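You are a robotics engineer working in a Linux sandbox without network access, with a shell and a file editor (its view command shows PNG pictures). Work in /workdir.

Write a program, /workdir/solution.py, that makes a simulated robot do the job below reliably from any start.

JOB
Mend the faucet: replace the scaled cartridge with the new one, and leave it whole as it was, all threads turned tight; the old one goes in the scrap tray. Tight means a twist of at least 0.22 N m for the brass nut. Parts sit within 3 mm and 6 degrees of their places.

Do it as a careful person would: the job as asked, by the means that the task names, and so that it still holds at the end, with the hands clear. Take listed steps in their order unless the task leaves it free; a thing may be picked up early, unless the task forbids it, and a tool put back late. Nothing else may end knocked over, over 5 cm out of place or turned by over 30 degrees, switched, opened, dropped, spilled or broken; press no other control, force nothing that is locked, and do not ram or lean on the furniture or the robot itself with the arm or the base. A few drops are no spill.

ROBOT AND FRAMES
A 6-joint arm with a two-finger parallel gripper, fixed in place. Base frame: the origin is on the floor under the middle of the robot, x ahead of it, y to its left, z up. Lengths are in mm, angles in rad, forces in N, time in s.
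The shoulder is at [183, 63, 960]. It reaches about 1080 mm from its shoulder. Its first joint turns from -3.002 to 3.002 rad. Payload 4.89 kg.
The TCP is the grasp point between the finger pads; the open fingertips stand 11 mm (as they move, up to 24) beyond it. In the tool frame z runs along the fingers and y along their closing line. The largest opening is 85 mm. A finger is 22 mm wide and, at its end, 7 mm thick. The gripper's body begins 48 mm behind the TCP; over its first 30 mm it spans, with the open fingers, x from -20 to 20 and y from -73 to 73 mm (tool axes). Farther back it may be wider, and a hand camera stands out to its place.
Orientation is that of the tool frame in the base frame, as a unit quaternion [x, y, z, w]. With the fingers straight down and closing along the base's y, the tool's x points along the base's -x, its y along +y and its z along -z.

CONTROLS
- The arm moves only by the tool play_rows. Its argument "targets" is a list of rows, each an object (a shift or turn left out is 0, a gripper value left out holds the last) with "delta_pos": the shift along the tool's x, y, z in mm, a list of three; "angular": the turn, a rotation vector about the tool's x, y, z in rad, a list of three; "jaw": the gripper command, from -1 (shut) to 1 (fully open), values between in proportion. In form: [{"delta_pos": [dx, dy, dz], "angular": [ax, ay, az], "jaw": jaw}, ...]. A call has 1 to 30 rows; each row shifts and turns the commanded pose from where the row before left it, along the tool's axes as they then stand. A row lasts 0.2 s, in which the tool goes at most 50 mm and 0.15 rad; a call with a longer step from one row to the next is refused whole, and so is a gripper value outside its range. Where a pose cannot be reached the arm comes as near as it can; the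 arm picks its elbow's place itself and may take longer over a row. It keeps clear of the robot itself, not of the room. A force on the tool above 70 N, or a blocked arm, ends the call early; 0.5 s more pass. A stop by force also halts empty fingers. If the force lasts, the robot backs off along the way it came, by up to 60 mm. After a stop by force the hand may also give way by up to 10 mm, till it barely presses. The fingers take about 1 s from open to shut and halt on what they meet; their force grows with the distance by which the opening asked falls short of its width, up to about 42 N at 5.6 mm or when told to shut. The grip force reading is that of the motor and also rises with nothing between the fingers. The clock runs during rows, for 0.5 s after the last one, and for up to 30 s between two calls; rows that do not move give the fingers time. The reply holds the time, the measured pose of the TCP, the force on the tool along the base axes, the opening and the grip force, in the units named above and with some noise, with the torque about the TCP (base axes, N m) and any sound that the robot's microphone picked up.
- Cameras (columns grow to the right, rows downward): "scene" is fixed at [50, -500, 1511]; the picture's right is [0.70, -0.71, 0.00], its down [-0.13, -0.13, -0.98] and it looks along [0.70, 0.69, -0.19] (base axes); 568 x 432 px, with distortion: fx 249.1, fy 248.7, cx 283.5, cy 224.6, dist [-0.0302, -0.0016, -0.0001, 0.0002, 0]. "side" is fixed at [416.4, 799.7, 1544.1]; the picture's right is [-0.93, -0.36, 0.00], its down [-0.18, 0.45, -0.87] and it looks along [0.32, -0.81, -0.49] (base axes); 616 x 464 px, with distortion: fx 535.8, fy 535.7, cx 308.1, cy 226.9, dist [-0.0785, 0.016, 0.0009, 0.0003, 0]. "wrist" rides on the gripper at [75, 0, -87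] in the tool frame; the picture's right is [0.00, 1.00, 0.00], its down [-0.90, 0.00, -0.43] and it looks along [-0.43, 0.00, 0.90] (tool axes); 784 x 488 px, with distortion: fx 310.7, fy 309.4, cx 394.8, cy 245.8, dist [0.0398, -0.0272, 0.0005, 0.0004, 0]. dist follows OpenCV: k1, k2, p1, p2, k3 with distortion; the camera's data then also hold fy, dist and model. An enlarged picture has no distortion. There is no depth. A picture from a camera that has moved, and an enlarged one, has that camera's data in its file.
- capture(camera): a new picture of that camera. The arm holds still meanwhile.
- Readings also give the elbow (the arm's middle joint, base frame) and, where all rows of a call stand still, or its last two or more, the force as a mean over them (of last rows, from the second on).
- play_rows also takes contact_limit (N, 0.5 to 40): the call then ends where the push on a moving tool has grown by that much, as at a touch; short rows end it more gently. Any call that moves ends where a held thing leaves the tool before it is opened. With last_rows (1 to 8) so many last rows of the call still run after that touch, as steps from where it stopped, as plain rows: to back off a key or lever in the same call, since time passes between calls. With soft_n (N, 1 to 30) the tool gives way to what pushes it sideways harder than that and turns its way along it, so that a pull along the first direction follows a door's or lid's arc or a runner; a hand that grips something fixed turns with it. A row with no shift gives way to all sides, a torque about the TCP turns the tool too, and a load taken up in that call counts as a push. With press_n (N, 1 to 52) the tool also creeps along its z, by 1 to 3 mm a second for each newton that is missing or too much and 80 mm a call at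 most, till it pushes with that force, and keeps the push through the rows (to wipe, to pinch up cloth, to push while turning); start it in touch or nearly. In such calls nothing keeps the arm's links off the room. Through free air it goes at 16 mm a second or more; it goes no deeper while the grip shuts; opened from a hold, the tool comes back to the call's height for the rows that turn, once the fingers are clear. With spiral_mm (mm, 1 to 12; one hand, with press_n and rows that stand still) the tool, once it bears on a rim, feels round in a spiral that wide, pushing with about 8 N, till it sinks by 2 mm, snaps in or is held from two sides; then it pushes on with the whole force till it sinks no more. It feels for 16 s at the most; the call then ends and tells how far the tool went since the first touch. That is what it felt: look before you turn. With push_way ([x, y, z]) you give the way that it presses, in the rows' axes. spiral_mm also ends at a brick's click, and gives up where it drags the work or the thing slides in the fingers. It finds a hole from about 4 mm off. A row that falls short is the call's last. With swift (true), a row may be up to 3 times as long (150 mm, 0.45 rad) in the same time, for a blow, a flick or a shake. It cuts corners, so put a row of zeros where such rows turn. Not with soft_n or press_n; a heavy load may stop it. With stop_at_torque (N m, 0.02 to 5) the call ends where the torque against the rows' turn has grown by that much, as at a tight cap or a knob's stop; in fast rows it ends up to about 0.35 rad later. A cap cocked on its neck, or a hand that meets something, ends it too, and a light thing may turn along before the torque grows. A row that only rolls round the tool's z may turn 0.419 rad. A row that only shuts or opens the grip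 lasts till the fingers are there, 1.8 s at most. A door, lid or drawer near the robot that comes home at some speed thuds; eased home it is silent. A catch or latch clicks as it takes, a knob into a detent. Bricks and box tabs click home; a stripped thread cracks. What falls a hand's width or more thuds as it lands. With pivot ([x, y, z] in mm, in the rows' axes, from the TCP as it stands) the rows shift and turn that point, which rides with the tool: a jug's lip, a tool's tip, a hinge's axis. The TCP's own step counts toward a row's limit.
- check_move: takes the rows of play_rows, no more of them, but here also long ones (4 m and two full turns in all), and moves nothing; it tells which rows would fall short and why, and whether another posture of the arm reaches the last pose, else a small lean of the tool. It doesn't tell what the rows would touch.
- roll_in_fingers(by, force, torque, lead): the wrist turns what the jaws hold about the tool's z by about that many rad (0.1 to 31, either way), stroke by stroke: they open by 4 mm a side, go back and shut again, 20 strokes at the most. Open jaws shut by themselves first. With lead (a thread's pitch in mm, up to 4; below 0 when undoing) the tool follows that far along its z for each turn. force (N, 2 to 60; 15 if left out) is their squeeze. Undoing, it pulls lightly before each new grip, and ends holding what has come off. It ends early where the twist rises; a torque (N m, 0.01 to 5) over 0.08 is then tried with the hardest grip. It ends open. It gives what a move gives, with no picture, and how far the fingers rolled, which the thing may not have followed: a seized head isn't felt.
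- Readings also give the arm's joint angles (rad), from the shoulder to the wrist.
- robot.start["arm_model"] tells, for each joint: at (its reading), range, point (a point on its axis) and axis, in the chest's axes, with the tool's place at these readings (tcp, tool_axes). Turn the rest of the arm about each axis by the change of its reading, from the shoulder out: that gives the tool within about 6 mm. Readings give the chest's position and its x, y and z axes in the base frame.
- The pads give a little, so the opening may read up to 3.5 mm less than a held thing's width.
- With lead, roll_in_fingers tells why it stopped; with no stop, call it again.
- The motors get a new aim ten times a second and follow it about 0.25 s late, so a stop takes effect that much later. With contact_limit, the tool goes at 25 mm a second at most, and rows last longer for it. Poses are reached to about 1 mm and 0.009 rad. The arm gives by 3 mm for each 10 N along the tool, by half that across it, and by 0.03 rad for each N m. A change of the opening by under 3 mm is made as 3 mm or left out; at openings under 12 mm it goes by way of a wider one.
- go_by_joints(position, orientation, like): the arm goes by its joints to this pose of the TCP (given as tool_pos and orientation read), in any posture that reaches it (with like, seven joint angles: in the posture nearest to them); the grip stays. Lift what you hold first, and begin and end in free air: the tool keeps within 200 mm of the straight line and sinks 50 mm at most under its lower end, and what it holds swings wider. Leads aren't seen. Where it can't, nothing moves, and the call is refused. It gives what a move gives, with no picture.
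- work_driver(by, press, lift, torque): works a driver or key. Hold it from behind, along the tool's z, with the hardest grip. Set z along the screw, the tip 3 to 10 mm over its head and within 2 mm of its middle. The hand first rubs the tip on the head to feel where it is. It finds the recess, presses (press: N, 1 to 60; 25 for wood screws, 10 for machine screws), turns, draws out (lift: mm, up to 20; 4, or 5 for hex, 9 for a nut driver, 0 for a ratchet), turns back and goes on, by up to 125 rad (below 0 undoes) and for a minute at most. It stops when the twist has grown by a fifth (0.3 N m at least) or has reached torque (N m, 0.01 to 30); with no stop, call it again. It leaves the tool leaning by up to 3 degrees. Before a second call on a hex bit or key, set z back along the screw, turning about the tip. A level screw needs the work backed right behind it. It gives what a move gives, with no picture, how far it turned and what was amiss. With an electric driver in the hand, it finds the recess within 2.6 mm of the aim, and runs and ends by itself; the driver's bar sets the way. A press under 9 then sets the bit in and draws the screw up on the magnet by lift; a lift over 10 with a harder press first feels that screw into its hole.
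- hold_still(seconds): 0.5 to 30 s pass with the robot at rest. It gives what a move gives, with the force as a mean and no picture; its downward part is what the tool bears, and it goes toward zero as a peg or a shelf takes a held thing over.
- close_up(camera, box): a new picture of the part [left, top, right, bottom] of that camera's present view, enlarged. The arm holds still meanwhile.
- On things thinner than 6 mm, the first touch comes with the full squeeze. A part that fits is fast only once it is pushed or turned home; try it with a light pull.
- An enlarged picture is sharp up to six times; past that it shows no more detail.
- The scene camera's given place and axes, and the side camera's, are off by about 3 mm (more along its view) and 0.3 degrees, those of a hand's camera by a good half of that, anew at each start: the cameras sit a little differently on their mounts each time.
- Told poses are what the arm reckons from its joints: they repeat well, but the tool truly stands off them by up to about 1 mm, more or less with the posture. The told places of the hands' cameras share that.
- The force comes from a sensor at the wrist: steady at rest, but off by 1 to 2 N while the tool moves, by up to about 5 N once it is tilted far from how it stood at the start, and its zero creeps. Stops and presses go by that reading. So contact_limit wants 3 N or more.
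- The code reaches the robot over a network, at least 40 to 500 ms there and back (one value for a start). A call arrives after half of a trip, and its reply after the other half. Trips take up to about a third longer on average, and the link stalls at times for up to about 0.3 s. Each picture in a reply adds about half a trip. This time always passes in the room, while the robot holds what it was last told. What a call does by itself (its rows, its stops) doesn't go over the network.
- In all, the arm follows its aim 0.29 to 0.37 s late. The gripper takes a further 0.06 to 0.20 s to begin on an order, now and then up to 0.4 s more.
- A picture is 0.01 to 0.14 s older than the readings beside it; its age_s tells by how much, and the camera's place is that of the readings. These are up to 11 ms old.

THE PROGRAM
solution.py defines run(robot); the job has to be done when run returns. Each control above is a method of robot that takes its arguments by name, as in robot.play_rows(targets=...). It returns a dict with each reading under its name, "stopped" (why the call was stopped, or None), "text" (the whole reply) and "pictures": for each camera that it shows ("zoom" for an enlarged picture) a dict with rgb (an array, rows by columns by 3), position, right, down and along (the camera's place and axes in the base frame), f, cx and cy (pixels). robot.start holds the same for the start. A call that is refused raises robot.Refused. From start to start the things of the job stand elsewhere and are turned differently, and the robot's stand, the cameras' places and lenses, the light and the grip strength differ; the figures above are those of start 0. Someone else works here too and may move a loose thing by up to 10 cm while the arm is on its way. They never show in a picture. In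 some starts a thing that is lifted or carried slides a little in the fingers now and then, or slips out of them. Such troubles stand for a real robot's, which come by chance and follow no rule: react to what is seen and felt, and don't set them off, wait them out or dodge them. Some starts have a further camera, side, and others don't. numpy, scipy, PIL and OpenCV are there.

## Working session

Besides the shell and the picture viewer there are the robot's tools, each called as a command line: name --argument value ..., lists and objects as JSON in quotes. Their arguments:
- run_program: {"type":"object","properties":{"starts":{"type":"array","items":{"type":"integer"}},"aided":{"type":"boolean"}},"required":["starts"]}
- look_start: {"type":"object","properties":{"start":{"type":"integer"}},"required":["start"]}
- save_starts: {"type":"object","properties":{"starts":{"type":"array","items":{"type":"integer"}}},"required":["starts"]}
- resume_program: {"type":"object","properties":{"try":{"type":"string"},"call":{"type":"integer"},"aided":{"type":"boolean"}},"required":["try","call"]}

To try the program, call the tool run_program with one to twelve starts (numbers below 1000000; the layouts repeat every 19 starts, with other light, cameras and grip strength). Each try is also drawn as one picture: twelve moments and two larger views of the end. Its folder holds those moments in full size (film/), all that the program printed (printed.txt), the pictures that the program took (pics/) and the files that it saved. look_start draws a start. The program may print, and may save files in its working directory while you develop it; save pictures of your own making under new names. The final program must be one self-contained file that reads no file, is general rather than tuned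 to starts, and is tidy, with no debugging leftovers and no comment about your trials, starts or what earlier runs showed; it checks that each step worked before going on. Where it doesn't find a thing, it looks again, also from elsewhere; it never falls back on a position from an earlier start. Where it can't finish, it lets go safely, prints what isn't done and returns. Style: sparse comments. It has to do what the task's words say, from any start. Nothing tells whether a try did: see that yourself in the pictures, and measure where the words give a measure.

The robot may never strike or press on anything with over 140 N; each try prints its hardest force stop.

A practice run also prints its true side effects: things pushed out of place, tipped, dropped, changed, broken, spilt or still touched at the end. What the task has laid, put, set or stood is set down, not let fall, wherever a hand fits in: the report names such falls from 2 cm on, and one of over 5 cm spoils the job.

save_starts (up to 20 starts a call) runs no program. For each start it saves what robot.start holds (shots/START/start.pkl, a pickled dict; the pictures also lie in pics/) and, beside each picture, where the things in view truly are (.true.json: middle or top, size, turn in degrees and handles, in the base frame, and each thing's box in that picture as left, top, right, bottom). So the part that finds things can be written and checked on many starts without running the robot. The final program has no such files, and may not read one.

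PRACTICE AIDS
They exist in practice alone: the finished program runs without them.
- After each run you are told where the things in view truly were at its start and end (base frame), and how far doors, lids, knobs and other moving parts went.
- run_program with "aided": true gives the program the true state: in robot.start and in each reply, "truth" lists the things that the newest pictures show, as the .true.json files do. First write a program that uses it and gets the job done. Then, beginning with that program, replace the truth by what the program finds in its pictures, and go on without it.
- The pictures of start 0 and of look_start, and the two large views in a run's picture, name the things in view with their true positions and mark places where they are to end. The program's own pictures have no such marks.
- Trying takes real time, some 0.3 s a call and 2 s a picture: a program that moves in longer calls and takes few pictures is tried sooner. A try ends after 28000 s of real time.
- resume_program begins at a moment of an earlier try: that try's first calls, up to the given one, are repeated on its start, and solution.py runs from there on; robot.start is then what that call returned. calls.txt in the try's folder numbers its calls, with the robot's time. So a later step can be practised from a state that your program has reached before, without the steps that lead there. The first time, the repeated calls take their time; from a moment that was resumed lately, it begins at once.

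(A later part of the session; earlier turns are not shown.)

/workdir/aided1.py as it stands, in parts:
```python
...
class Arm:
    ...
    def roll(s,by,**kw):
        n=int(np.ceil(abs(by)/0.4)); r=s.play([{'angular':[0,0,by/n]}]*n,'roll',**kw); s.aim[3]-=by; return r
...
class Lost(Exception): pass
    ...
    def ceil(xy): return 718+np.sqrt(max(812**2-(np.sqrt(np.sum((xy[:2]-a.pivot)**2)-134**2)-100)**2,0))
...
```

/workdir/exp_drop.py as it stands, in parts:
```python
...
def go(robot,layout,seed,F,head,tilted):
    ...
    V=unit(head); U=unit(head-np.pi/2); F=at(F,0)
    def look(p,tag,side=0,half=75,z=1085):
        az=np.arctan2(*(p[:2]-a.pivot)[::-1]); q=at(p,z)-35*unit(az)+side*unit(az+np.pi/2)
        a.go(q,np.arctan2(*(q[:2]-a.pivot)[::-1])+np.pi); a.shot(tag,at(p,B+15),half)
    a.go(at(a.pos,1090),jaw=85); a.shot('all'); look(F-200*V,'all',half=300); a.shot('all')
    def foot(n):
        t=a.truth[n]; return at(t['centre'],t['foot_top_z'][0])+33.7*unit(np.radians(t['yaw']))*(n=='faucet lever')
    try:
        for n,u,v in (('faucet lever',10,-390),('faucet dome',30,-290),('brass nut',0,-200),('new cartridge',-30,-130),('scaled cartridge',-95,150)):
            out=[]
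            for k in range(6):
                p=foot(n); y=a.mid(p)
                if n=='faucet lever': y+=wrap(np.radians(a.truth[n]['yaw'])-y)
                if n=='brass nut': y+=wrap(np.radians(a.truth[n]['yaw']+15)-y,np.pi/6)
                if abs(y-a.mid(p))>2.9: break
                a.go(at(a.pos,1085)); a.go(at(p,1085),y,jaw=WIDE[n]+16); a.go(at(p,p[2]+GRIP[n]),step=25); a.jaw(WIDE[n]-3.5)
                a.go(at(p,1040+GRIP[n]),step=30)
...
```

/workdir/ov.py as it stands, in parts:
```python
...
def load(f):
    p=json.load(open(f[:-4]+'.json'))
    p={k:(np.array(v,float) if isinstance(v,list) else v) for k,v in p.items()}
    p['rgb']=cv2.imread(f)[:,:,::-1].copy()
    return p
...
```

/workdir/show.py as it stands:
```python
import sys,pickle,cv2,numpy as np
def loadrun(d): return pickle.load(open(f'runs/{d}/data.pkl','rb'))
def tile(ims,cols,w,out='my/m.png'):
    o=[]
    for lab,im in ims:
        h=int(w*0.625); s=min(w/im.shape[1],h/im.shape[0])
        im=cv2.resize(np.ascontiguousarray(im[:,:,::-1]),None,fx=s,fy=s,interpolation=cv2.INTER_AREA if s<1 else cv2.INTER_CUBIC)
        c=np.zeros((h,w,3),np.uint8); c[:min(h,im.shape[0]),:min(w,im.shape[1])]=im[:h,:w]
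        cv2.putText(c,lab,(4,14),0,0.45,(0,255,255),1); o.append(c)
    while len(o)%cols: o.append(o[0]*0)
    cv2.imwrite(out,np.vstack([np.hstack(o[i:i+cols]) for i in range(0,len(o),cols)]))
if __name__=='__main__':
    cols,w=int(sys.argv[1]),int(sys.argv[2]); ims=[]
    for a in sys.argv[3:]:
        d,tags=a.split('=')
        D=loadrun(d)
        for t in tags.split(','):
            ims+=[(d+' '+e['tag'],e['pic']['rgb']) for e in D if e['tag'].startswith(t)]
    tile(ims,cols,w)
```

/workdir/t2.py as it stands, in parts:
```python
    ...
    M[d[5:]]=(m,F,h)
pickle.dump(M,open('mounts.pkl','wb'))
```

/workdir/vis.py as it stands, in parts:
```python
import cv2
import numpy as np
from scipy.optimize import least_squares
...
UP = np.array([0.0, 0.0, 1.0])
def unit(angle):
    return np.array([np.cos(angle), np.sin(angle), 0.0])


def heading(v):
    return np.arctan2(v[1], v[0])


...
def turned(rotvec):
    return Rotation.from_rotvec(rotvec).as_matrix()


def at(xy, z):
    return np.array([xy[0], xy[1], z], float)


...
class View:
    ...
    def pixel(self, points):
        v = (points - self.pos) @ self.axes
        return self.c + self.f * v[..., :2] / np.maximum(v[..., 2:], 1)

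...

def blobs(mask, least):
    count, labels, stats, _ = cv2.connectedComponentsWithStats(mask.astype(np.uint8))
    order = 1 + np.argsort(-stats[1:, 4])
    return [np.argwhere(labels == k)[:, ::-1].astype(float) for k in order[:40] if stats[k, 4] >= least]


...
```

View /workdir/my/m.png

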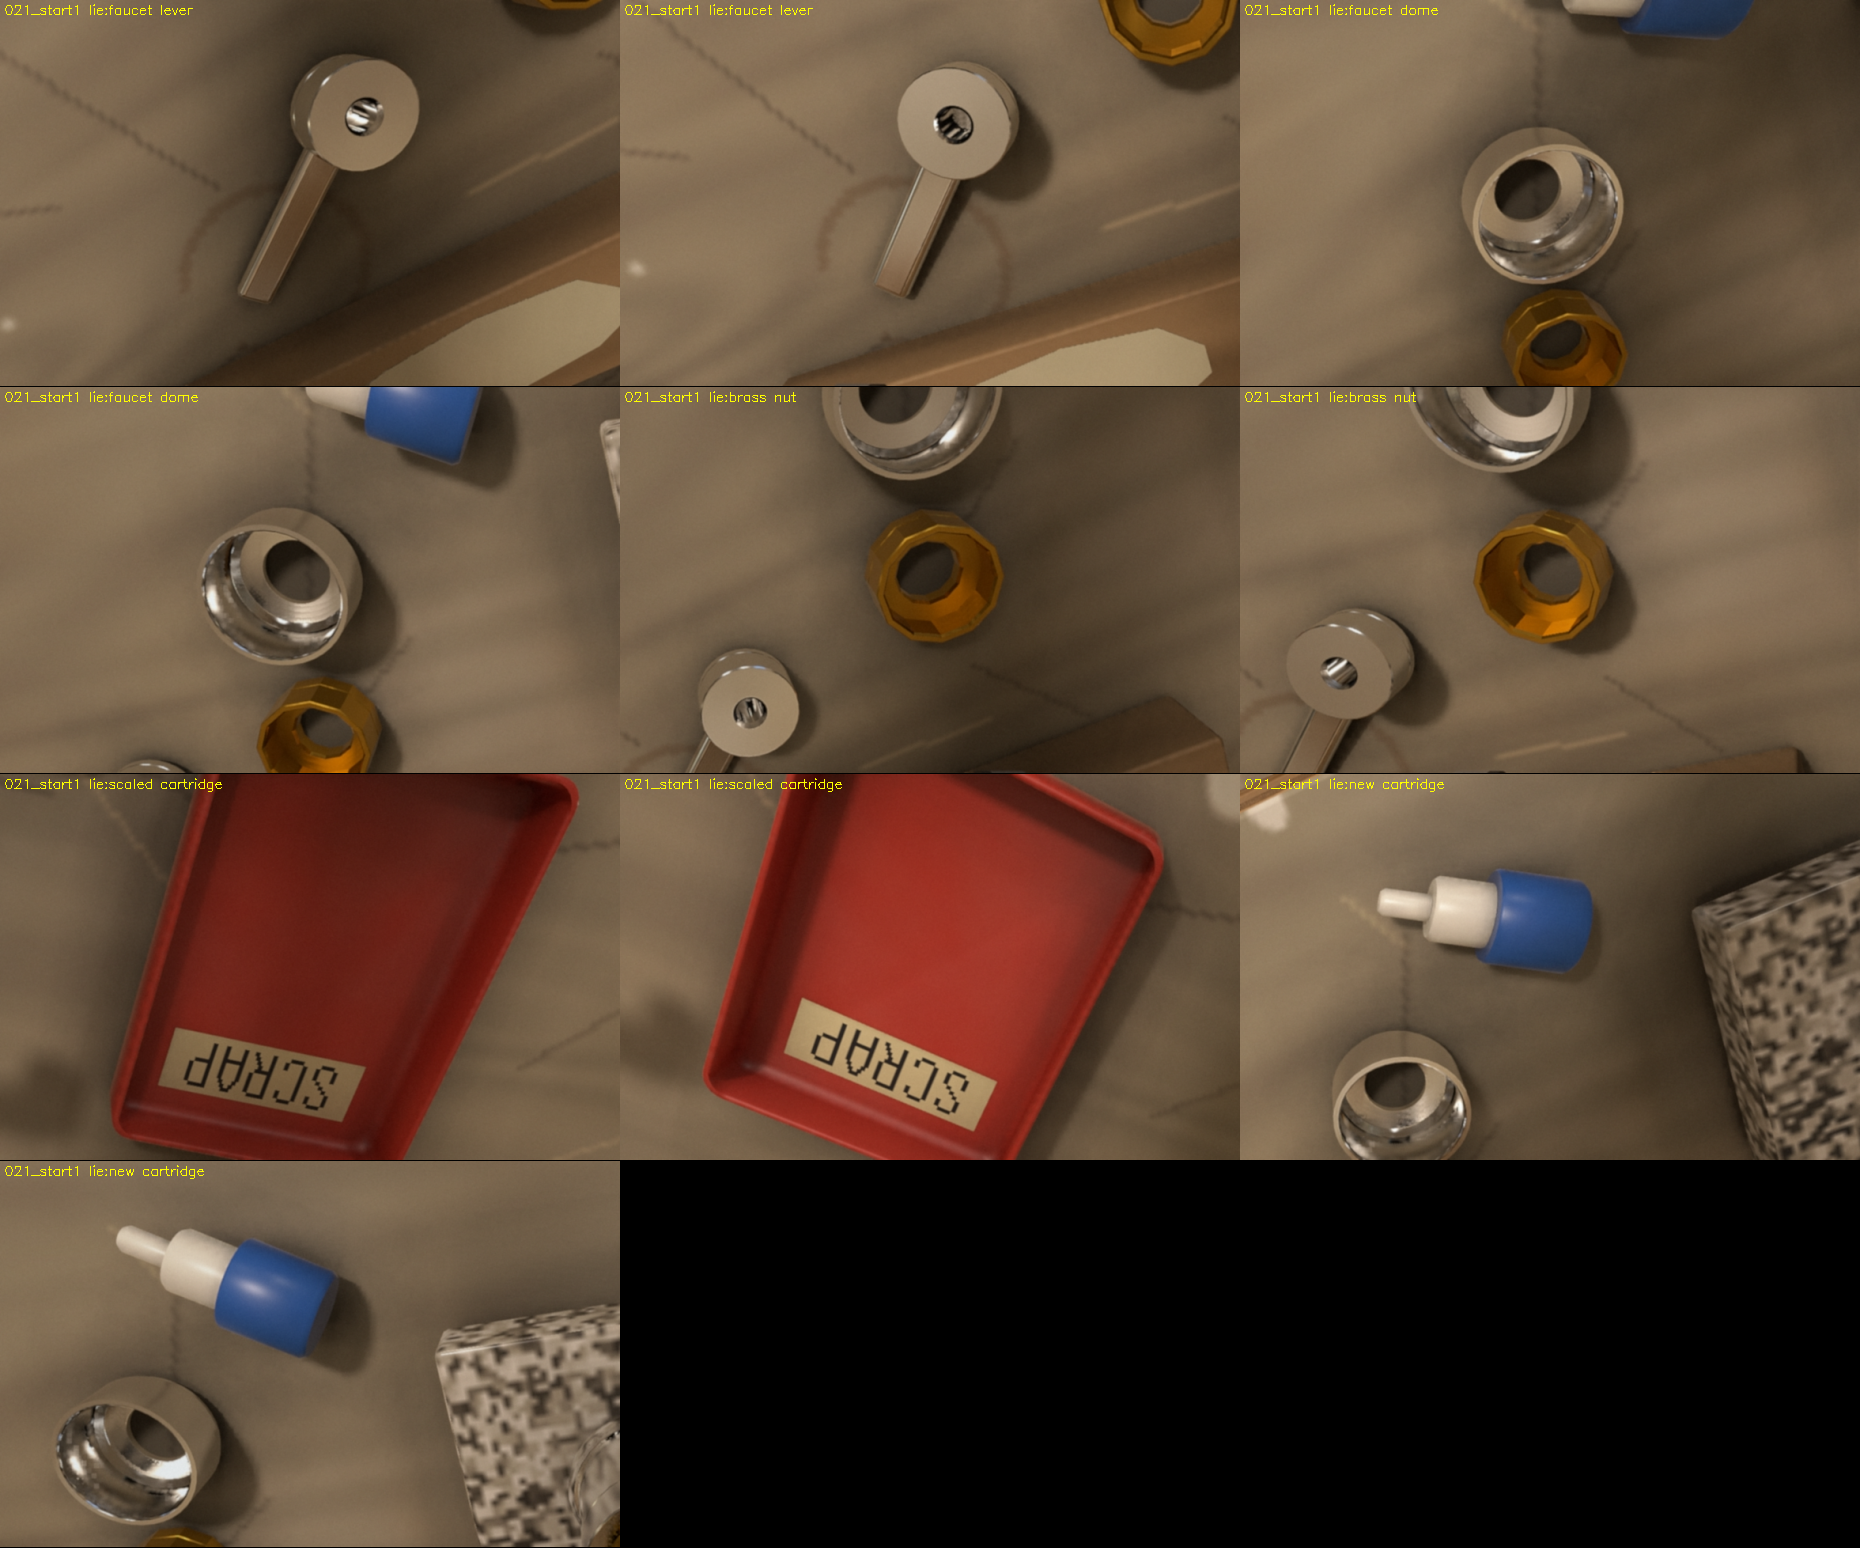

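```bash
cd /workdir && python3 - <<'E'
s=open('vis.py').read()
s=s.replace("import cv2\n","from functools import cached_property\n\nimport cv2\n",1)
s=s.replace('''

def blobs(''','''
    @cached_property
    def tensor(self):
        image = cv2.GaussianBlur(np.log(self.rgb.astype(np.float32) + 20), (0, 0), 1.3)
        gx, gy = cv2.Sobel(image, -1, 1, 0), cv2.Sobel(image, -1, 0, 1)
        tensor = np.dstack([(gx * gx).sum(2), (gx * gy).sum(2), (gy * gy).sum(2)])
        return tensor / np.clip(np.percentile(tensor[..., 0] + tensor[..., 2], 30), 5e-4, 1e-2)

    def edges(self, pixels, normals):
        """Gradient strength along the normals, and how edge-like it is (0 to 1)."""
        xx, xy, yy = np.moveaxis(cv2.remap(self.tensor, pixels.astype(np.float32), None, cv2.INTER_LINEAR), -1, 0)
        nx, ny = normals[..., 0], normals[..., 1]
        across = np.maximum(xx * nx * nx + 2 * xy * nx * ny + yy * ny * ny, 0)
        return np.sqrt(across), across / (across + 12 * np.abs(xx + yy - across) + 8)

    def normals(self, points, tangents):
        way = self.pixel(points + tangents) - self.pixel(points)
        return way[..., ::-1] * [1, -1] / (np.linalg.norm(way, axis=-1, keepdims=True) + 1e-9)


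def blobs(''',1)
open('vis.py','w').write(s)
E
cat > t3.py <<'E'
from vis import *
from show import *
import pickle,glob
M=pickle.load(open('mounts.pkl','rb'))
def acc(views,c,rs,zs,sgn=1):
    t=np.linspace(0,2*np.pi,72,endpoint=False); e=np.stack([np.cos(t),np.sin(t),0*t],1); tg=np.cross(UP,e)
    A=np.zeros((len(zs),len(rs)))
    for v in views:
        for i,z in enumerate(zs):
            P=c+rs[:,None,None]*e+sgn*z*UP; n=v.normals(P,tg); p=v.pixel(P)
            s,q=v.edges(p,n); a,_=v.edges(p+n,n); b,_=v.edges(p-n,n)
            A[i]+=(q*((s>a)&(s>b))).mean(1)
    return A/len(views)
def img(A,rs,zs,lab):
    im=cv2.applyColorMap(np.uint8(np.clip(A[::-1]/A.max(),0,1)*255),cv2.COLORMAP_INFERNO); im=cv2.resize(im,None,fx=3,fy=3,interpolation=cv2.INTER_NEAREST)
    for r in range(0,31,5): cv2.putText(im,str(r),(int((r-rs[0])*15),im.shape[0]-2),0,.4,(0,255,0),1); im[-22:-14,min(int((r-rs[0])*15+1),im.shape[1]-1)]=255
    for z in range(0,40,5): y=int((zs[-1]-z)*15+1); cv2.putText(im,str(z),(10,y+4),0,.4,(0,255,0),1); im[y,:8]=255
    cv2.putText(im,lab,(100,14),0,.5,(0,255,255),1)
    from scipy.ndimage import maximum_filter
    pk=np.argwhere((A==maximum_filter(A,9))&(A>0.45*A.max())); print(lab,[(round(rs[j],1),round(zs[i],1),round(A[i,j],2)) for i,j in pk])
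    return im
rs=np.arange(0,31,.2); zs=np.arange(-3,36.1,.2); ims=[]
for tag,z0 in (('cal',1015),('cal',974)):
    A=0
    for d in ('020_start1','020_start2','020_start5','020_start8'):
        m,F,h=M[d]; A=A+acc([View(e['pic'],m) for e in loadrun(d) if e['tag']==tag],at(F,z0),rs,zs)
    ims.append(img(A/4,rs,zs,tag+str(z0)))
D=loadrun('021_start1'); m=M['020_start1'][0]
from scipy.optimize import minimize
for n,c,z0,r in (('faucet dome',(730,-263),912,27.5),('brass nut',(800,-285),903,23.5)):
    V=[View(e['pic'],m) for e in D if e['tag']=='lie:'+n]
    best=max(((acc(V,at(np.add(c,(i,j)),z0),np.array([r,r-2.2]),[0]).sum(),i,j) for i in np.arange(-2,2.1,.2) for j in np.arange(-2,2.1,.2)))
    print(best); ims.append(img(acc(V,at(np.add(c,best[1:]),z0),rs,zs,-1),rs,zs,n))
cv2.imwrite('my/m.png',np.hstack(ims))
E
python3 t3.py | sed 's/np.float64//g'
```

```text
cal1015 [((20.8), (19.0), (0.13)), ((20.0), (20.6), (0.17)), ((16.6), (25.6), (0.28))]
cal974 [((4.6), (-2.8), (0.07)), ((0.0), (-2.6), (0.06)), ((4.6), (-1.0), (0.06)), ((6.2), (1.8), (0.05)), ((2.6), (2.0), (0.04)), ((2.0), (3.4), (0.05)), ((7.0), (3.8), (0.05)), ((1.4), (4.8), (0.05)), ((6.8), (5.2), (0.05)), ((1.0), (5.8), (0.05)), ((0.6), (6.8), (0.06)), ((0.0), (8.2), (0.1)), ((8.0), (8.4), (0.05)), ((0.0), (9.4), (0.09)), ((0.4), (10.4), (0.06)), ((1.4), (11.6), (0.06)), ((9.2), (11.6), (0.05)), ((0.2), (12.2), (0.06)), ((10.0), (13.8), (0.04)), ((2.4), (14.0), (0.06)), ((1.0), (15.0), (0.06)), ((2.8), (15.0), (0.06)), ((10.8), (16.0), (0.05)), ((1.8), (16.8), (0.06)), ((0.0), (17.2), (0.06)), ((4.0), (17.8), (0.05)), ((0.2), (19.0), (0.06)), ((12.2), (19.2), (0.06)), ((27.6), (19.2), (0.05)), ((5.0), (20.2), (0.06)), ((1.6), (20.6), (0.04)), ((12.8), (20.8), (0.06)), ((0.0), (21.2), (0.07)), ((2.0), (21.8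), (0.05)), ((13.0), (21.8), (0.06)), ((27.6), (22.0), (0.06)), ((6.0), (22.8), (0.05)), ((1.6), (23.2), (0.05)), ((13.6), (23.4), (0.06)), ((3.0), (24.0), (0.06)), ((0.0), (24.2), (0.05)), ((6.6), (24.2), (0.06)), ((26.2), (24.4), (0.06)), ((16.2), (24.6), (0.05)), ((0.4), (25.2), (0.05)), ((7.0), (25.2), (0.06)), ((26.0), (25.6), (0.07)), ((2.2), (26.2), (0.06)), ((14.6), (26.4), (0.06)), ((0.0), (26.6), (0.06)), ((7.6), (26.6), (0.06)), ((3.6), (27.6), (0.05)), ((8.0), (27.6), (0.06)), ((4.6), (28.0), (0.05)), ((15.2), (28.0), (0.06)), ((26.0), (28.2), (0.06)), ((3.0), (28.6), (0.05)), ((7.2), (29.0), (0.06)), ((8.8), (29.6), (0.06)), ((15.8), (29.6), (0.06)), ((4.8), (29.8), (0.05)), ((0.0), (30.8), (0.08)), ((5.0), (31.0), (0.05)), ((25.0), (31.2), (0.05)), ((6.2), (31.4), (0.06)), ((0.6), (31.8), (0.06)), ((16.6), (31.8), (0.07)), ((24.8), (32.2), (0.04)), ((10.0), (32.6), (0.06)), ((18.8), (32.6), (0.04)), ((1.0), (32.8), (0.07)), ((5.4), (32.8), (0.05)), ((3.2), (33.2), (0.05)), ((24.2), (33.4), (0.04)), ((1.6), (33.8), (0.07)), ((6.6), (34.0), (0.05)), ((3.8), (34.4), (0.05)), ((19.6), (34.4), (0.05)), ((17.6), (34.6), (0.07)), ((0.0), (34.8), (0.05)), ((6.8), (35.0), (0.06)), ((11.0), (35.0), (0.06)), ((4.0), (35.6), (0.04)), ((18.0), (35.6), (0.07)), ((2.4), (35.8), (0.06)), ((0.6), (36.0), (0.05)), ((8.2), (36.0), (0.05))]
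((0.14717925682060512), (-1.6), (0.7999999999999994))
faucet dome [((0.0), (-3.0), (0.1)), ((30.2), (-3.0), (0.08)), ((25.2), (-2.8), (0.08)), ((26.4), (-2.8), (0.08)), ((14.8), (-2.6), (0.07)), ((1.6), (-2.2), (0.12)), ((6.2), (-2.2), (0.09)), ((18.8), (-2.2), (0.16)), ((20.4), (-2.2), (0.12)), ((23.6), (-2.2), (0.08)), ((16.0), (-2.0), (0.08)), ((28.2), (-2.0), (0.07)), ((26.8), (-1.6), (0.08)), ((15.6), (-1.0), (0.08)), ((29.0), (-0.8), (0.08)), ((2.4), (-0.6), (0.1)), ((7.2), (-0.6), (0.09)), ((1.2), (-0.4), (0.12)), ((3.6), (-0.4), (0.09)), ((27.6), (0.0), (0.08)), ((19.6), (0.2), (0.12)), ((30.0), (0.2), (0.08)), ((17.6), (0.6), (0.12)), ((22.4), (0.6), (0.09)), ((24.6), (0.6), (0.08)), ((3.0), (0.8), (0.13)), ((0.0), (1.6), (0.08)), ((4.6), (1.6), (0.1)), ((3.6), (2.0), (0.1)), ((17.0), (2.0), (0.13)), ((30.8), (2.0), (0.1)), ((2.2), (2.2), (0.08)), ((7.4), (2.2), (0.09)), ((8.6), (2.2), (0.09)), ((22.8), (2.2), (0.09)), ((26.8), (2.8), (0.07)), ((28.8), (2.8), (0.08)), ((4.2), (3.0), (0.09)), ((5.4), (3.0), (0.09)), ((18.6), (3.0), (0.13)), ((20.2), (3.2), (0.09)), ((21.4), (3.6), (0.09)), ((8.0), (3.8), (0.09)), ((23.8), (4.0), (0.09)), ((9.6), (4.2), (0.09)), ((18.2), (4.2), (0.16)), ((4.8), (4.4), (0.13)), ((27.6), (4.4), (0.08)), ((15.8), (4.6), (0.08)), ((6.2), (4.8), (0.08)), ((30.0), (4.8), (0.13)), ((1.0), (5.4), (0.09)), ((20.4), (5.4), (0.09)), ((5.4), (5.8), (0.09)), ((15.0), (6.0), (0.09)), ((22.6), (6.0), (0.11)), ((25.4), (6.0), (0.09)), ((3.8), (6.4), (0.07)), ((6.8), (6.4), (0.1)), ((27.0), (6.6), (0.09)), ((11.0), (7.0), (0.09)), ((15.6), (7.2), (0.09)), ((28.8), (7.2), (0.1)), ((16.6), (7.4), (0.1)), ((20.6), (7.6), (0.1)), ((26.6), (7.8), (0.1)), ((30.6), (8.2), (0.09)), ((3.0), (8.4), (0.09)), ((14.2), (8.4), (0.08)), ((18.6), (8.4), (0.08)),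 ((6.8), (8.6), (0.08)), ((29.6), (8.6), (0.09)), ((16.2), (8.8), (0.1)), ((0.0), (9.0), (0.13)), ((7.8), (9.0), (0.11)), ((12.0), (9.2), (0.08)), ((22.6), (9.2), (0.07)), ((19.2), (9.4), (0.09)), ((20.6), (9.4), (0.14)), ((24.0), (9.4), (0.11)), ((28.0), (9.4), (0.11)), ((8.2), (10.4), (0.12)), ((15.4), (10.6), (0.07)), ((16.6), (10.6), (0.1)), ((22.6), (10.8), (0.09)), ((27.4), (10.8), (0.1)), ((13.0), (11.2), (0.1)), ((25.2), (11.2), (0.09)), ((2.8), (11.4), (0.1)), ((15.0), (11.6), (0.08)), ((18.0), (12.0), (0.09)), ((20.4), (12.4), (0.1)), ((27.2), (12.4), (0.1)), ((29.0), (12.4), (0.09)), ((12.6), (12.6), (0.11)), ((24.4), (12.6), (0.09)), ((25.4), (12.8), (0.1)), ((16.2), (13.0), (0.07)), ((8.8), (13.2), (0.12)), ((22.4), (13.4), (0.1)), ((1.8), (13.6), (0.08)), ((14.2), (13.8), (0.11)), ((24.4), (13.8), (0.09)), ((29.4), (14.0), (0.11)), ((16.0), (14.2), (0.08)), ((26.0), (14.2), (0.1)), ((28.0), (14.6), (0.09)), ((11.4), (15.0), (0.08)), ((0.0), (15.2), (0.11)), ((13.4), (15.2), (0.11)), ((14.8), (15.4), (0.1)), ((17.4), (15.4), (0.07)), ((22.2), (15.4), (0.12)), ((9.0), (15.6), (0.09)), ((19.8), (15.6), (0.09)), ((27.0), (15.6), (0.09)), ((30.4), (15.6), (0.08)), ((23.8), (16.0), (0.09)), ((9.0), (16.6), (0.09)), ((10.4), (16.6), (0.09)), ((25.0), (16.6), (0.13)), ((28.6), (16.6), (0.12)), ((0.0), (16.8), (0.11)), ((15.4), (17.0), (0.1)), ((1.8), (17.2), (0.07)), ((14.4), (17.6), (0.08)), ((23.2), (17.6), (0.09)), ((21.6), (17.8), (0.1)), ((28.2), (17.8), (0.08)), ((9.6), (18.4), (0.08)), ((12.0), (18.4), (0.08)), ((29.4), (18.4), (0.09)), ((30.4), (18.4), (0.08)), ((19.0), (19.0), (0.09)), ((24.4), (19.0), (0.09)), ((8.6), (19.4), (0.08)), ((21.2), (19.4), (0.1)), ((1.4), (19.8), (0.14)), ((11.4), (20.0), (0.08)), ((22.6), (20.0), (0.1)), ((16.8), (20.4), (0.12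)), ((25.0), (20.6), (0.09)), ((30.2), (20.8), (0.08)), ((0.0), (21.2), (0.09)), ((8.2), (21.2), (0.1)), ((20.6), (21.2), (0.09)), ((23.6), (21.2), (0.08)), ((22.2), (21.6), (0.08)), ((18.4), (21.8), (0.08)), ((27.2), (21.8), (0.07)), ((29.8), (22.2), (0.08)), ((16.0), (22.6), (0.12)), ((17.2), (22.6), (0.09)), ((26.8), (23.0), (0.08)), ((0.0), (23.2), (0.07)), ((3.4), (23.2), (0.08)), ((20.0), (23.2), (0.1)), ((17.6), (23.8), (0.1)), ((24.4), (23.8), (0.07)), ((27.2), (24.4), (0.08)), ((7.0), (24.6), (0.12)), ((15.0), (25.4), (0.08)), ((4.2), (25.6), (0.12)), ((21.2), (25.6), (0.08)), ((17.0), (26.0), (0.09)), ((28.4), (26.2), (0.09)), ((18.8), (26.6), (0.11)), ((0.0), (27.4), (0.12)), ((25.8), (27.8), (0.07)), ((14.0), (28.0), (0.11)), ((16.4), (28.4), (0.07)), ((0.0), (28.6), (0.08)), ((2.2), (28.8), (0.07)), ((18.0), (28.8), (0.09)), ((20.4), (28.8), (0.09)), ((5.0), (29.0), (0.12)), ((26.2), (29.0), (0.08)), ((20.4), (30.2), (0.11)), ((4.4), (30.4), (0.1)), ((14.6), (30.4), (0.1)), ((30.8), (30.4), (0.07)), ((17.4), (30.6), (0.08)), ((28.6), (31.0), (0.08)), ((4.0), (31.4), (0.09)), ((20.8), (31.4), (0.11)), ((6.4), (31.6), (0.07)), ((19.0), (32.0), (0.08)), ((1.2), (32.4), (0.07)), ((16.6), (32.8), (0.08)), ((3.2), (33.0), (0.1)), ((5.6), (33.4), (0.1)), ((14.6), (33.4), (0.08)), ((16.0), (34.4), (0.08)), ((20.4), (35.8), (0.08))]
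((0.3602573180533971), (-1.2000000000000002), (0.39999999999999947))
brass nut [((22.0), (-2.2), (0.18)), ((0.0), (-2.0), (0.12)), ((0.0), (-1.0), (0.12)), ((22.6), (-0.8), (0.22)), ((20.4), (-0.6), (0.2)), ((23.4), (0.4), (0.22)), ((21.4), (2.8), (0.2)), ((19.4), (4.4), (0.13)), ((21.8), (4.4), (0.2)), ((25.4), (4.6), (0.12)), ((20.8), (4.8), (0.15)), ((19.4), (5.6), (0.12)), ((27.4), (7.2), (0.12)), ((24.4), (7.8), (0.12)), ((20.0), (9.0), (0.16)), ((27.0), (9.4), (0.13)), ((25.0), (9.6), (0.17)), ((9.4), (10.2), (0.12)), ((27.6), (10.6), (0.14)), ((18.0), (11.2), (0.16)), ((24.4), (11.4), (0.13)), ((26.0), (12.0), (0.13)), ((19.2), (12.4), (0.14)), ((11.8), (12.8), (0.13)), ((19.2), (13.6), (0.14)), ((12.8), (15.0), (0.27)), ((14.2), (17.2), (0.12)), ((21.6), (18.0), (0.12)), ((13.0), (18.2), (0.14)), ((14.8), (19.0), (0.17)), ((11.0), (19.4), (0.21)), ((14.2), (20.6), (0.19)), ((15.4), (20.6), (0.15)), ((11.6), (21.4), (0.16)), ((14.8), (22.0), (0.17)), ((23.2), (22.6), (0.15)), ((12.8), (24.2), (0.18)), ((13.4), (25.6), (0.16))]
```

View /workdir/my/m.png

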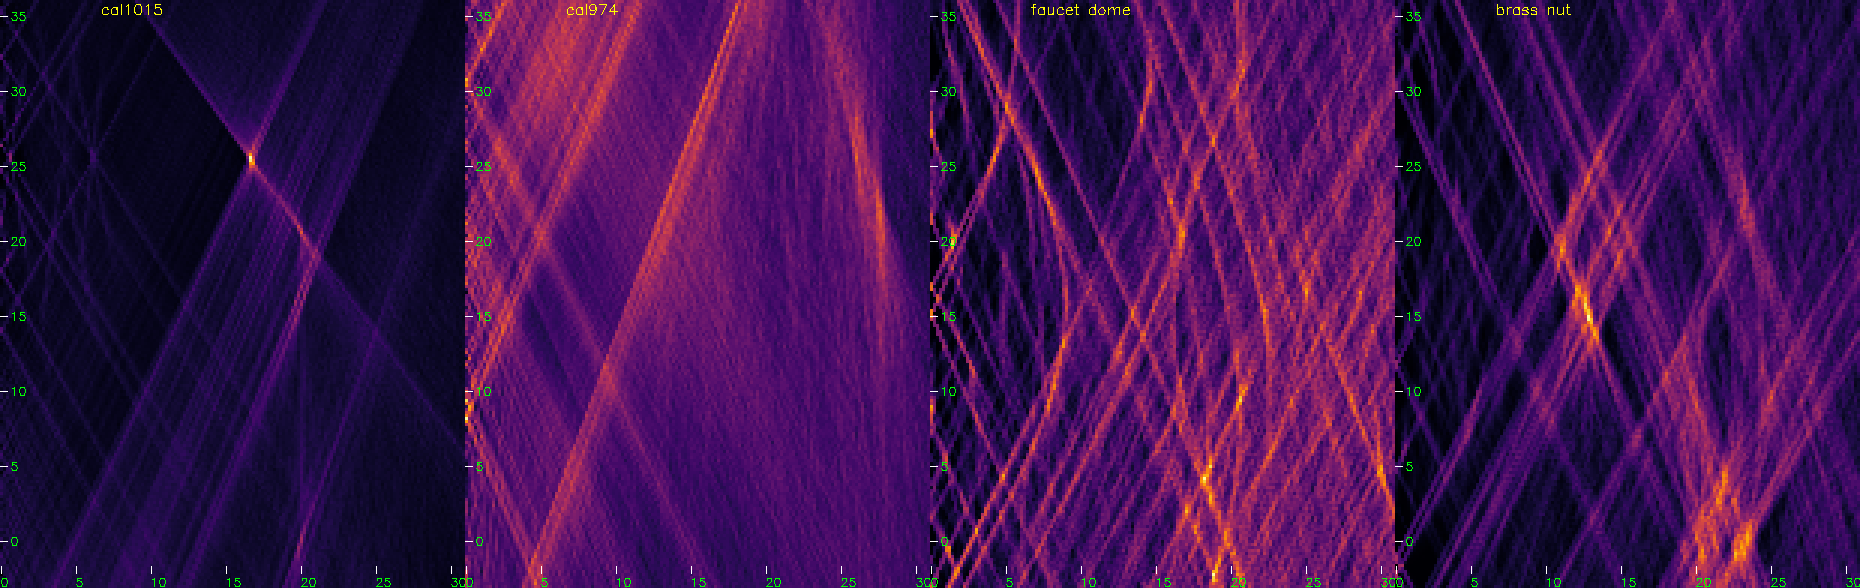

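```bash
cd /workdir && cat >> vis.py <<'E'


class Part:
    """A solid of revolution, given by its profile (r, z), with its foot at the origin and its axis along z."""

    def __init__(self, name, profile, creases, width, grip, sides=0, handle=None):
        self.name, self.width, self.grip, self.sides, self.handle = name, width, grip, sides, handle
        self.profile = np.array(profile, float)
        self.radius, self.height = self.profile.max(0)
        self.section = np.zeros((400, 160), np.uint8)
        cv2.fillPoly(self.section, [np.int32(np.round(self.profile * 5 + [0, 10]))], 1)
        self.section = cv2.erode(self.section, np.ones((5, 5), np.uint8))
        lines = []
        for r, z in self.profile[creases]:
            ring = np.array([r * unit(a) + z * UP for a in np.linspace(0, 2 * np.pi, (sides or int(r * 2.4)) + 1)])
            lines += zip(ring, ring[1:])
        flanks = [(a, b) for a, b in zip(self.profile, np.roll(self.profile, -1, 0)) if b[1] > a[1]]
        for angle in np.arange(sides) * 2 * np.pi / max(sides, 1):
            lines += [(a[0] * unit(angle) + a[1] * UP, b[0] * unit(angle) + b[1] * UP) for a, b in flanks if b[1] - a[1] > 8]
        if handle is not None:
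            centre, axes, half = handle
            corner = lambda *s: centre + axes @ (half * s)
            lines += [(corner(-1, y, z), corner(1, y, z)) for y in (-1, 1) for z in (-1, 1)]
            lines += [(corner(1, -1, z), corner(1, 1, z)) for z in (-1, 1)]
        self.points, self.tangents = strew(lines, 2.6)
        self.flank, self.slope = strew([] if sides else flanks, 2.6)

    def solid(self, p):
        r = np.hypot(p[..., 0], p[..., 1])
        if self.sides:
            pitch = 2 * np.pi / self.sides
            r = r * np.cos(np.arctan2(p[..., 1], p[..., 0]) % pitch - pitch / 2) / np.cos(pitch / 2)
        inside = self.section[np.clip(p[..., 2] * 5 + 10.5, 0, 399).astype(int), np.minimum(r * 5 + 0.5, 159).astype(int)] > 0
        if self.handle is not None:
            centre, axes, half = self.handle
            inside |= (np.abs((p - centre) @ axes) < half - 0.4).all(-1)
        return inside

    def outline(self, eye):
        """Points and tangents of the edges that show from eye, all in the part's frame."""
        points, tangents = [self.points], [self.tangents]
        if not self.sides:
            (r, z), (dr, dz) = self.flank.T, self.slope.T
            graze = (r + dr * (eye[2] - z) / dz) / max(np.hypot(eye[0], eye[1]), 1e-6)
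            keep = np.abs(graze) < 1
            for side in (-1, 1):
                angle = heading(eye) + side * np.arccos(graze[keep])
                out = np.column_stack([np.cos(angle), np.sin(angle), 0 * angle])
                points.append(out * r[keep, None] + UP * z[keep, None])
                tangents.append(out * dr[keep, None] + UP * dz[keep, None])
        points, tangents = np.vstack(points), np.vstack(tangents)
        sight = (eye - points) / np.linalg.norm(eye - points, axis=1, keepdims=True)
        seen = ~self.solid(points[:, None] + sight[:, None] * np.geomspace(0.8, 60, 36)[:, None]).any(1)
        return points[seen], tangents[seen]


def strew(lines, spacing):
    points, tangents = [], []
    for a, b in lines:
        length = np.linalg.norm(b - a)
        count = max(1, round(length / spacing))
        points += [a + (b - a) * (i + 0.5) / count for i in range(count)]
        tangents += [(b - a) / length] * count
    return np.array(points), np.array(tangents)


def seen_edges(part, view, foot, axes):
    points, tangents = part.outline((view.pos - foot) @ axes)
    points = foot + points @ axes.T
    return points, view.normals(points, tangents @ axes.T)


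def match(view, points, normals, tolerance):
    """For each point: the offset (mm) of the likeliest edge along its normal, and how good that edge is."""
    scale = view.f[0] / ((points - view.pos) @ view.axes[:, 2])
    reach = np.ceil(2.5 * tolerance * scale.mean()) + 1
    steps = np.arange(-reach, reach + 1)
    strength, quality = view.edges(view.pixel(points)[:, None] + steps[:, None] * normals[:, None], normals[:, None])
    left, mid, right = strength[:, :-2], strength[:, 1:-1], strength[:, 2:]
    offset = (steps[1:-1] + np.clip((right - left) / np.maximum(4 * mid - 2 * left - 2 * right, 1e-6), -0.5, 0.5)) / scale[:, None]
    merit = quality[:, 1:-1] * (mid > left) * (mid >= right) * np.exp(-0.5 * (offset / tolerance) ** 2)
    pick = np.arange(len(points)), np.argmax(merit * mid ** 0.3, 1)
    return offset[pick], merit[pick], scale


def refine(part, views, foot, axes, slack, tolerances=(2, 1.4, 1, 0.7, 0.5, 0.4, 0.3, 0.3)):
    """Pulls a pose onto the edges in the views. slack (6 x n) spans the shifts and turns that it may make."""
    moved = np.zeros(slack.shape[1])
    for tolerance in tolerances:
        rows, gaps, merits = [], [], []
        centre = foot + axes[:, 2] * part.height / 2
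        for view in views:
            points, normals = seen_edges(part, view, foot, axes)
            offset, merit, scale = match(view, points, normals, tolerance)
            v = (points - view.pos) @ view.axes
            way = np.column_stack([normals, -(normals * v[:, :2]).sum(1) / v[:, 2]]) @ view.axes.T
            rows.append(np.hstack([way, np.cross(points - centre, way)]) @ slack)
            gaps.append(offset)
            merits.append(merit)
        rows, gaps, merits = np.vstack(rows), np.concatenate(gaps), np.concatenate(merits)
        weighed = rows.T * merits / (2 * tolerance) ** 2
        step = np.linalg.solve(weighed @ rows + np.eye(len(moved)), weighed @ gaps - moved)
        moved += step
        shift, turn = np.split(slack @ step, 2)
        axes = turned(turn) @ axes
        foot = centre + shift - axes[:, 2] * part.height / 2
    return merits.mean(), foot, axes


def shoulder(r0, z0, r1, z1, count=4):
    return [(r1 + (r0 - r1) * np.cos(a), z0 + (z1 - z0) * np.sin(a)) for a in np.linspace(0, np.pi / 2, count + 1)]


CARTRIDGE = [(0, 0), (17, 0), (17.5, 1), (17.5, 33), (16.5, 34), (12, 34), (12, 55), (11, 56), (5, 56), (5, 73), (4, 74), (0, 74)]
LEVER = Part('lever', [(0, 17), (6, 17), (6, 0), (20, 0), (20, 16), (19, 21), (16.6, 25.6), (0, 25.6)], [2, 3, 6], 40, 25,
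             handle=(np.array([50, 0, 27.]), turned([0, -0.17, 0]), np.array([38, 7, 4.])))
DOME = Part('dome', [(25.3, 0), (27.5, 0), (27.5, 19), (26, 25), (22, 30), (17, 32), (13.4, 32), (13.4, 27), (20, 27), (25.3, 22)], [0, 1, 6, 7], 54, 26)
NUT = Part('nut', [(21, 0), (24, 0), (24, 19), (23, 23), (13, 23), (13, 16), (21, 16)], [0, 1, 3, 4, 5], 46.4, 25.5, sides=12)
OLD = Part('old cartridge', CARTRIDGE, [1, 3, 5, 6, 8, 9], 23.6, 62)
NEW = Part('new cartridge', CARTRIDGE, [1, 3, 5, 6, 8, 9], 23.6, 62)
E
cat > dv.py <<'E'
from vis import *
from show import *
import pickle,glob
np.set_printoptions(suppress=True,precision=2,linewidth=200)
M=pickle.load(open('mounts.pkl','rb'))
def overlay(part,v,foot,axes,half=None,size=600):
    P,n=seen_edges(part,v,foot,axes); p=v.pixel(P)
    c=(p.min(0)+p.max(0))/2; h=half or (p.max(0)-p.min(0)).max()*0.56; s=size/2/h
    A=np.array([[s,0,size/2-s*c[0]],[0,s,size/2-s*c[1]]])
    im=cv2.warpAffine(v.rgb,A,(size,size),flags=cv2.INTER_CUBIC)
    im=np.uint8(np.clip(im*(150/max(np.percentile(im,75),1)),0,255))
    _,m,_=match(v,P,n,0.3)
    for q,w in zip(p,m): cv2.circle(im,tuple(np.int32(np.round((q*s+A[:,2])*4))),6,(0,255,0) if w>0.4 else (255,0,255),-1,cv2.LINE_AA,2)
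    return im
def grid(ims,cols,out='my/m.png'):
    ims=list(ims)
    while len(ims)%cols: ims.append(ims[0]*0)
    cv2.imwrite(out,np.vstack([np.hstack(ims[i:i+cols]) for i in range(0,len(ims),cols)])[:,:,::-1])
def views(d,tag,m=None):
    if m is None: m=M['020_'+d.split('_')[1]][0]
    return [View(e['pic'],m) for e in loadrun(d) if e['tag']==tag]
rz=lambda a:turned([0,0,a])
XY=np.diag([5,5,0,0,0,0.1]); FREE=np.diag([5,5,1,.05,.05,.1])
E
cat > t4.py <<'E'
from dv import *
ims=[]
D=loadrun('020_start1'); m,F,h=M['020_start1']
def tr(tag,n): 
    e=[e for e in D if e['tag']==tag][0]; t=e['truth'][n]; return at(t['centre'],t['foot_top_z'][0]),np.radians(t['yaw'])
for part,n in((LEVER,'faucet lever'),(DOME,'faucet dome'),(NUT,'brass nut')):
    V=views('020_start1','parked:'+n); c,y=tr('parked:'+n,n)
    if part is LEVER: c=c+33.7*unit(y); y+=np.pi
    s,f,A=refine(part,V,c,rz(y),XY); print(n,s,f-c); ims.append(overlay(part,V[0],f,A))
inv=turned([np.pi,0,0])
for part,n,c,A in((LEVER,'faucet lever',at((836,-399),908)+33.7*unit(np.radians(130)),rz(np.radians(-50))@turned([0,-0.1,0])@inv),(DOME,'faucet dome',at((738,-275),912),inv),(NUT,'brass nut',at((800,-285),903),rz(.21)@inv)):
    V=views('021_start1','lie:'+n)
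    best=max((refine(part,V,c+[i,j,0],A,FREE if part is LEVER else XY) for i in (-8,-4,0,4,8) for j in (-8,-4,0,4,8)),key=lambda r:r[0]); s,f,A=best
    print(n,s,f,A[:,2]); ims.append(overlay(part,V[0],f,A))
grid(ims,3)
E
time python3 t4.py
```

```text
faucet lever 0.5371214201695218 [-0.8   0.52  0.  ]
faucet dome 0.5815205323953682 [-1.18  0.76  0.  ]
brass nut 0.42910751819717435 [-0.71  0.45  0.  ]
faucet lever 0.44804512926956236 [ 813.01 -371.76  905.94] [ 0.03 -0.07 -1.  ]
faucet dome 0.4182734525893396 [ 728.21 -270.12  912.  ] [ 0. -0. -1.]
brass nut 0.40741344211104075 [ 799.07 -284.59  903.  ] [ 0. -0. -1.]
real	0m1.997s
user	0m1.984s
sys	0m0.203s
```

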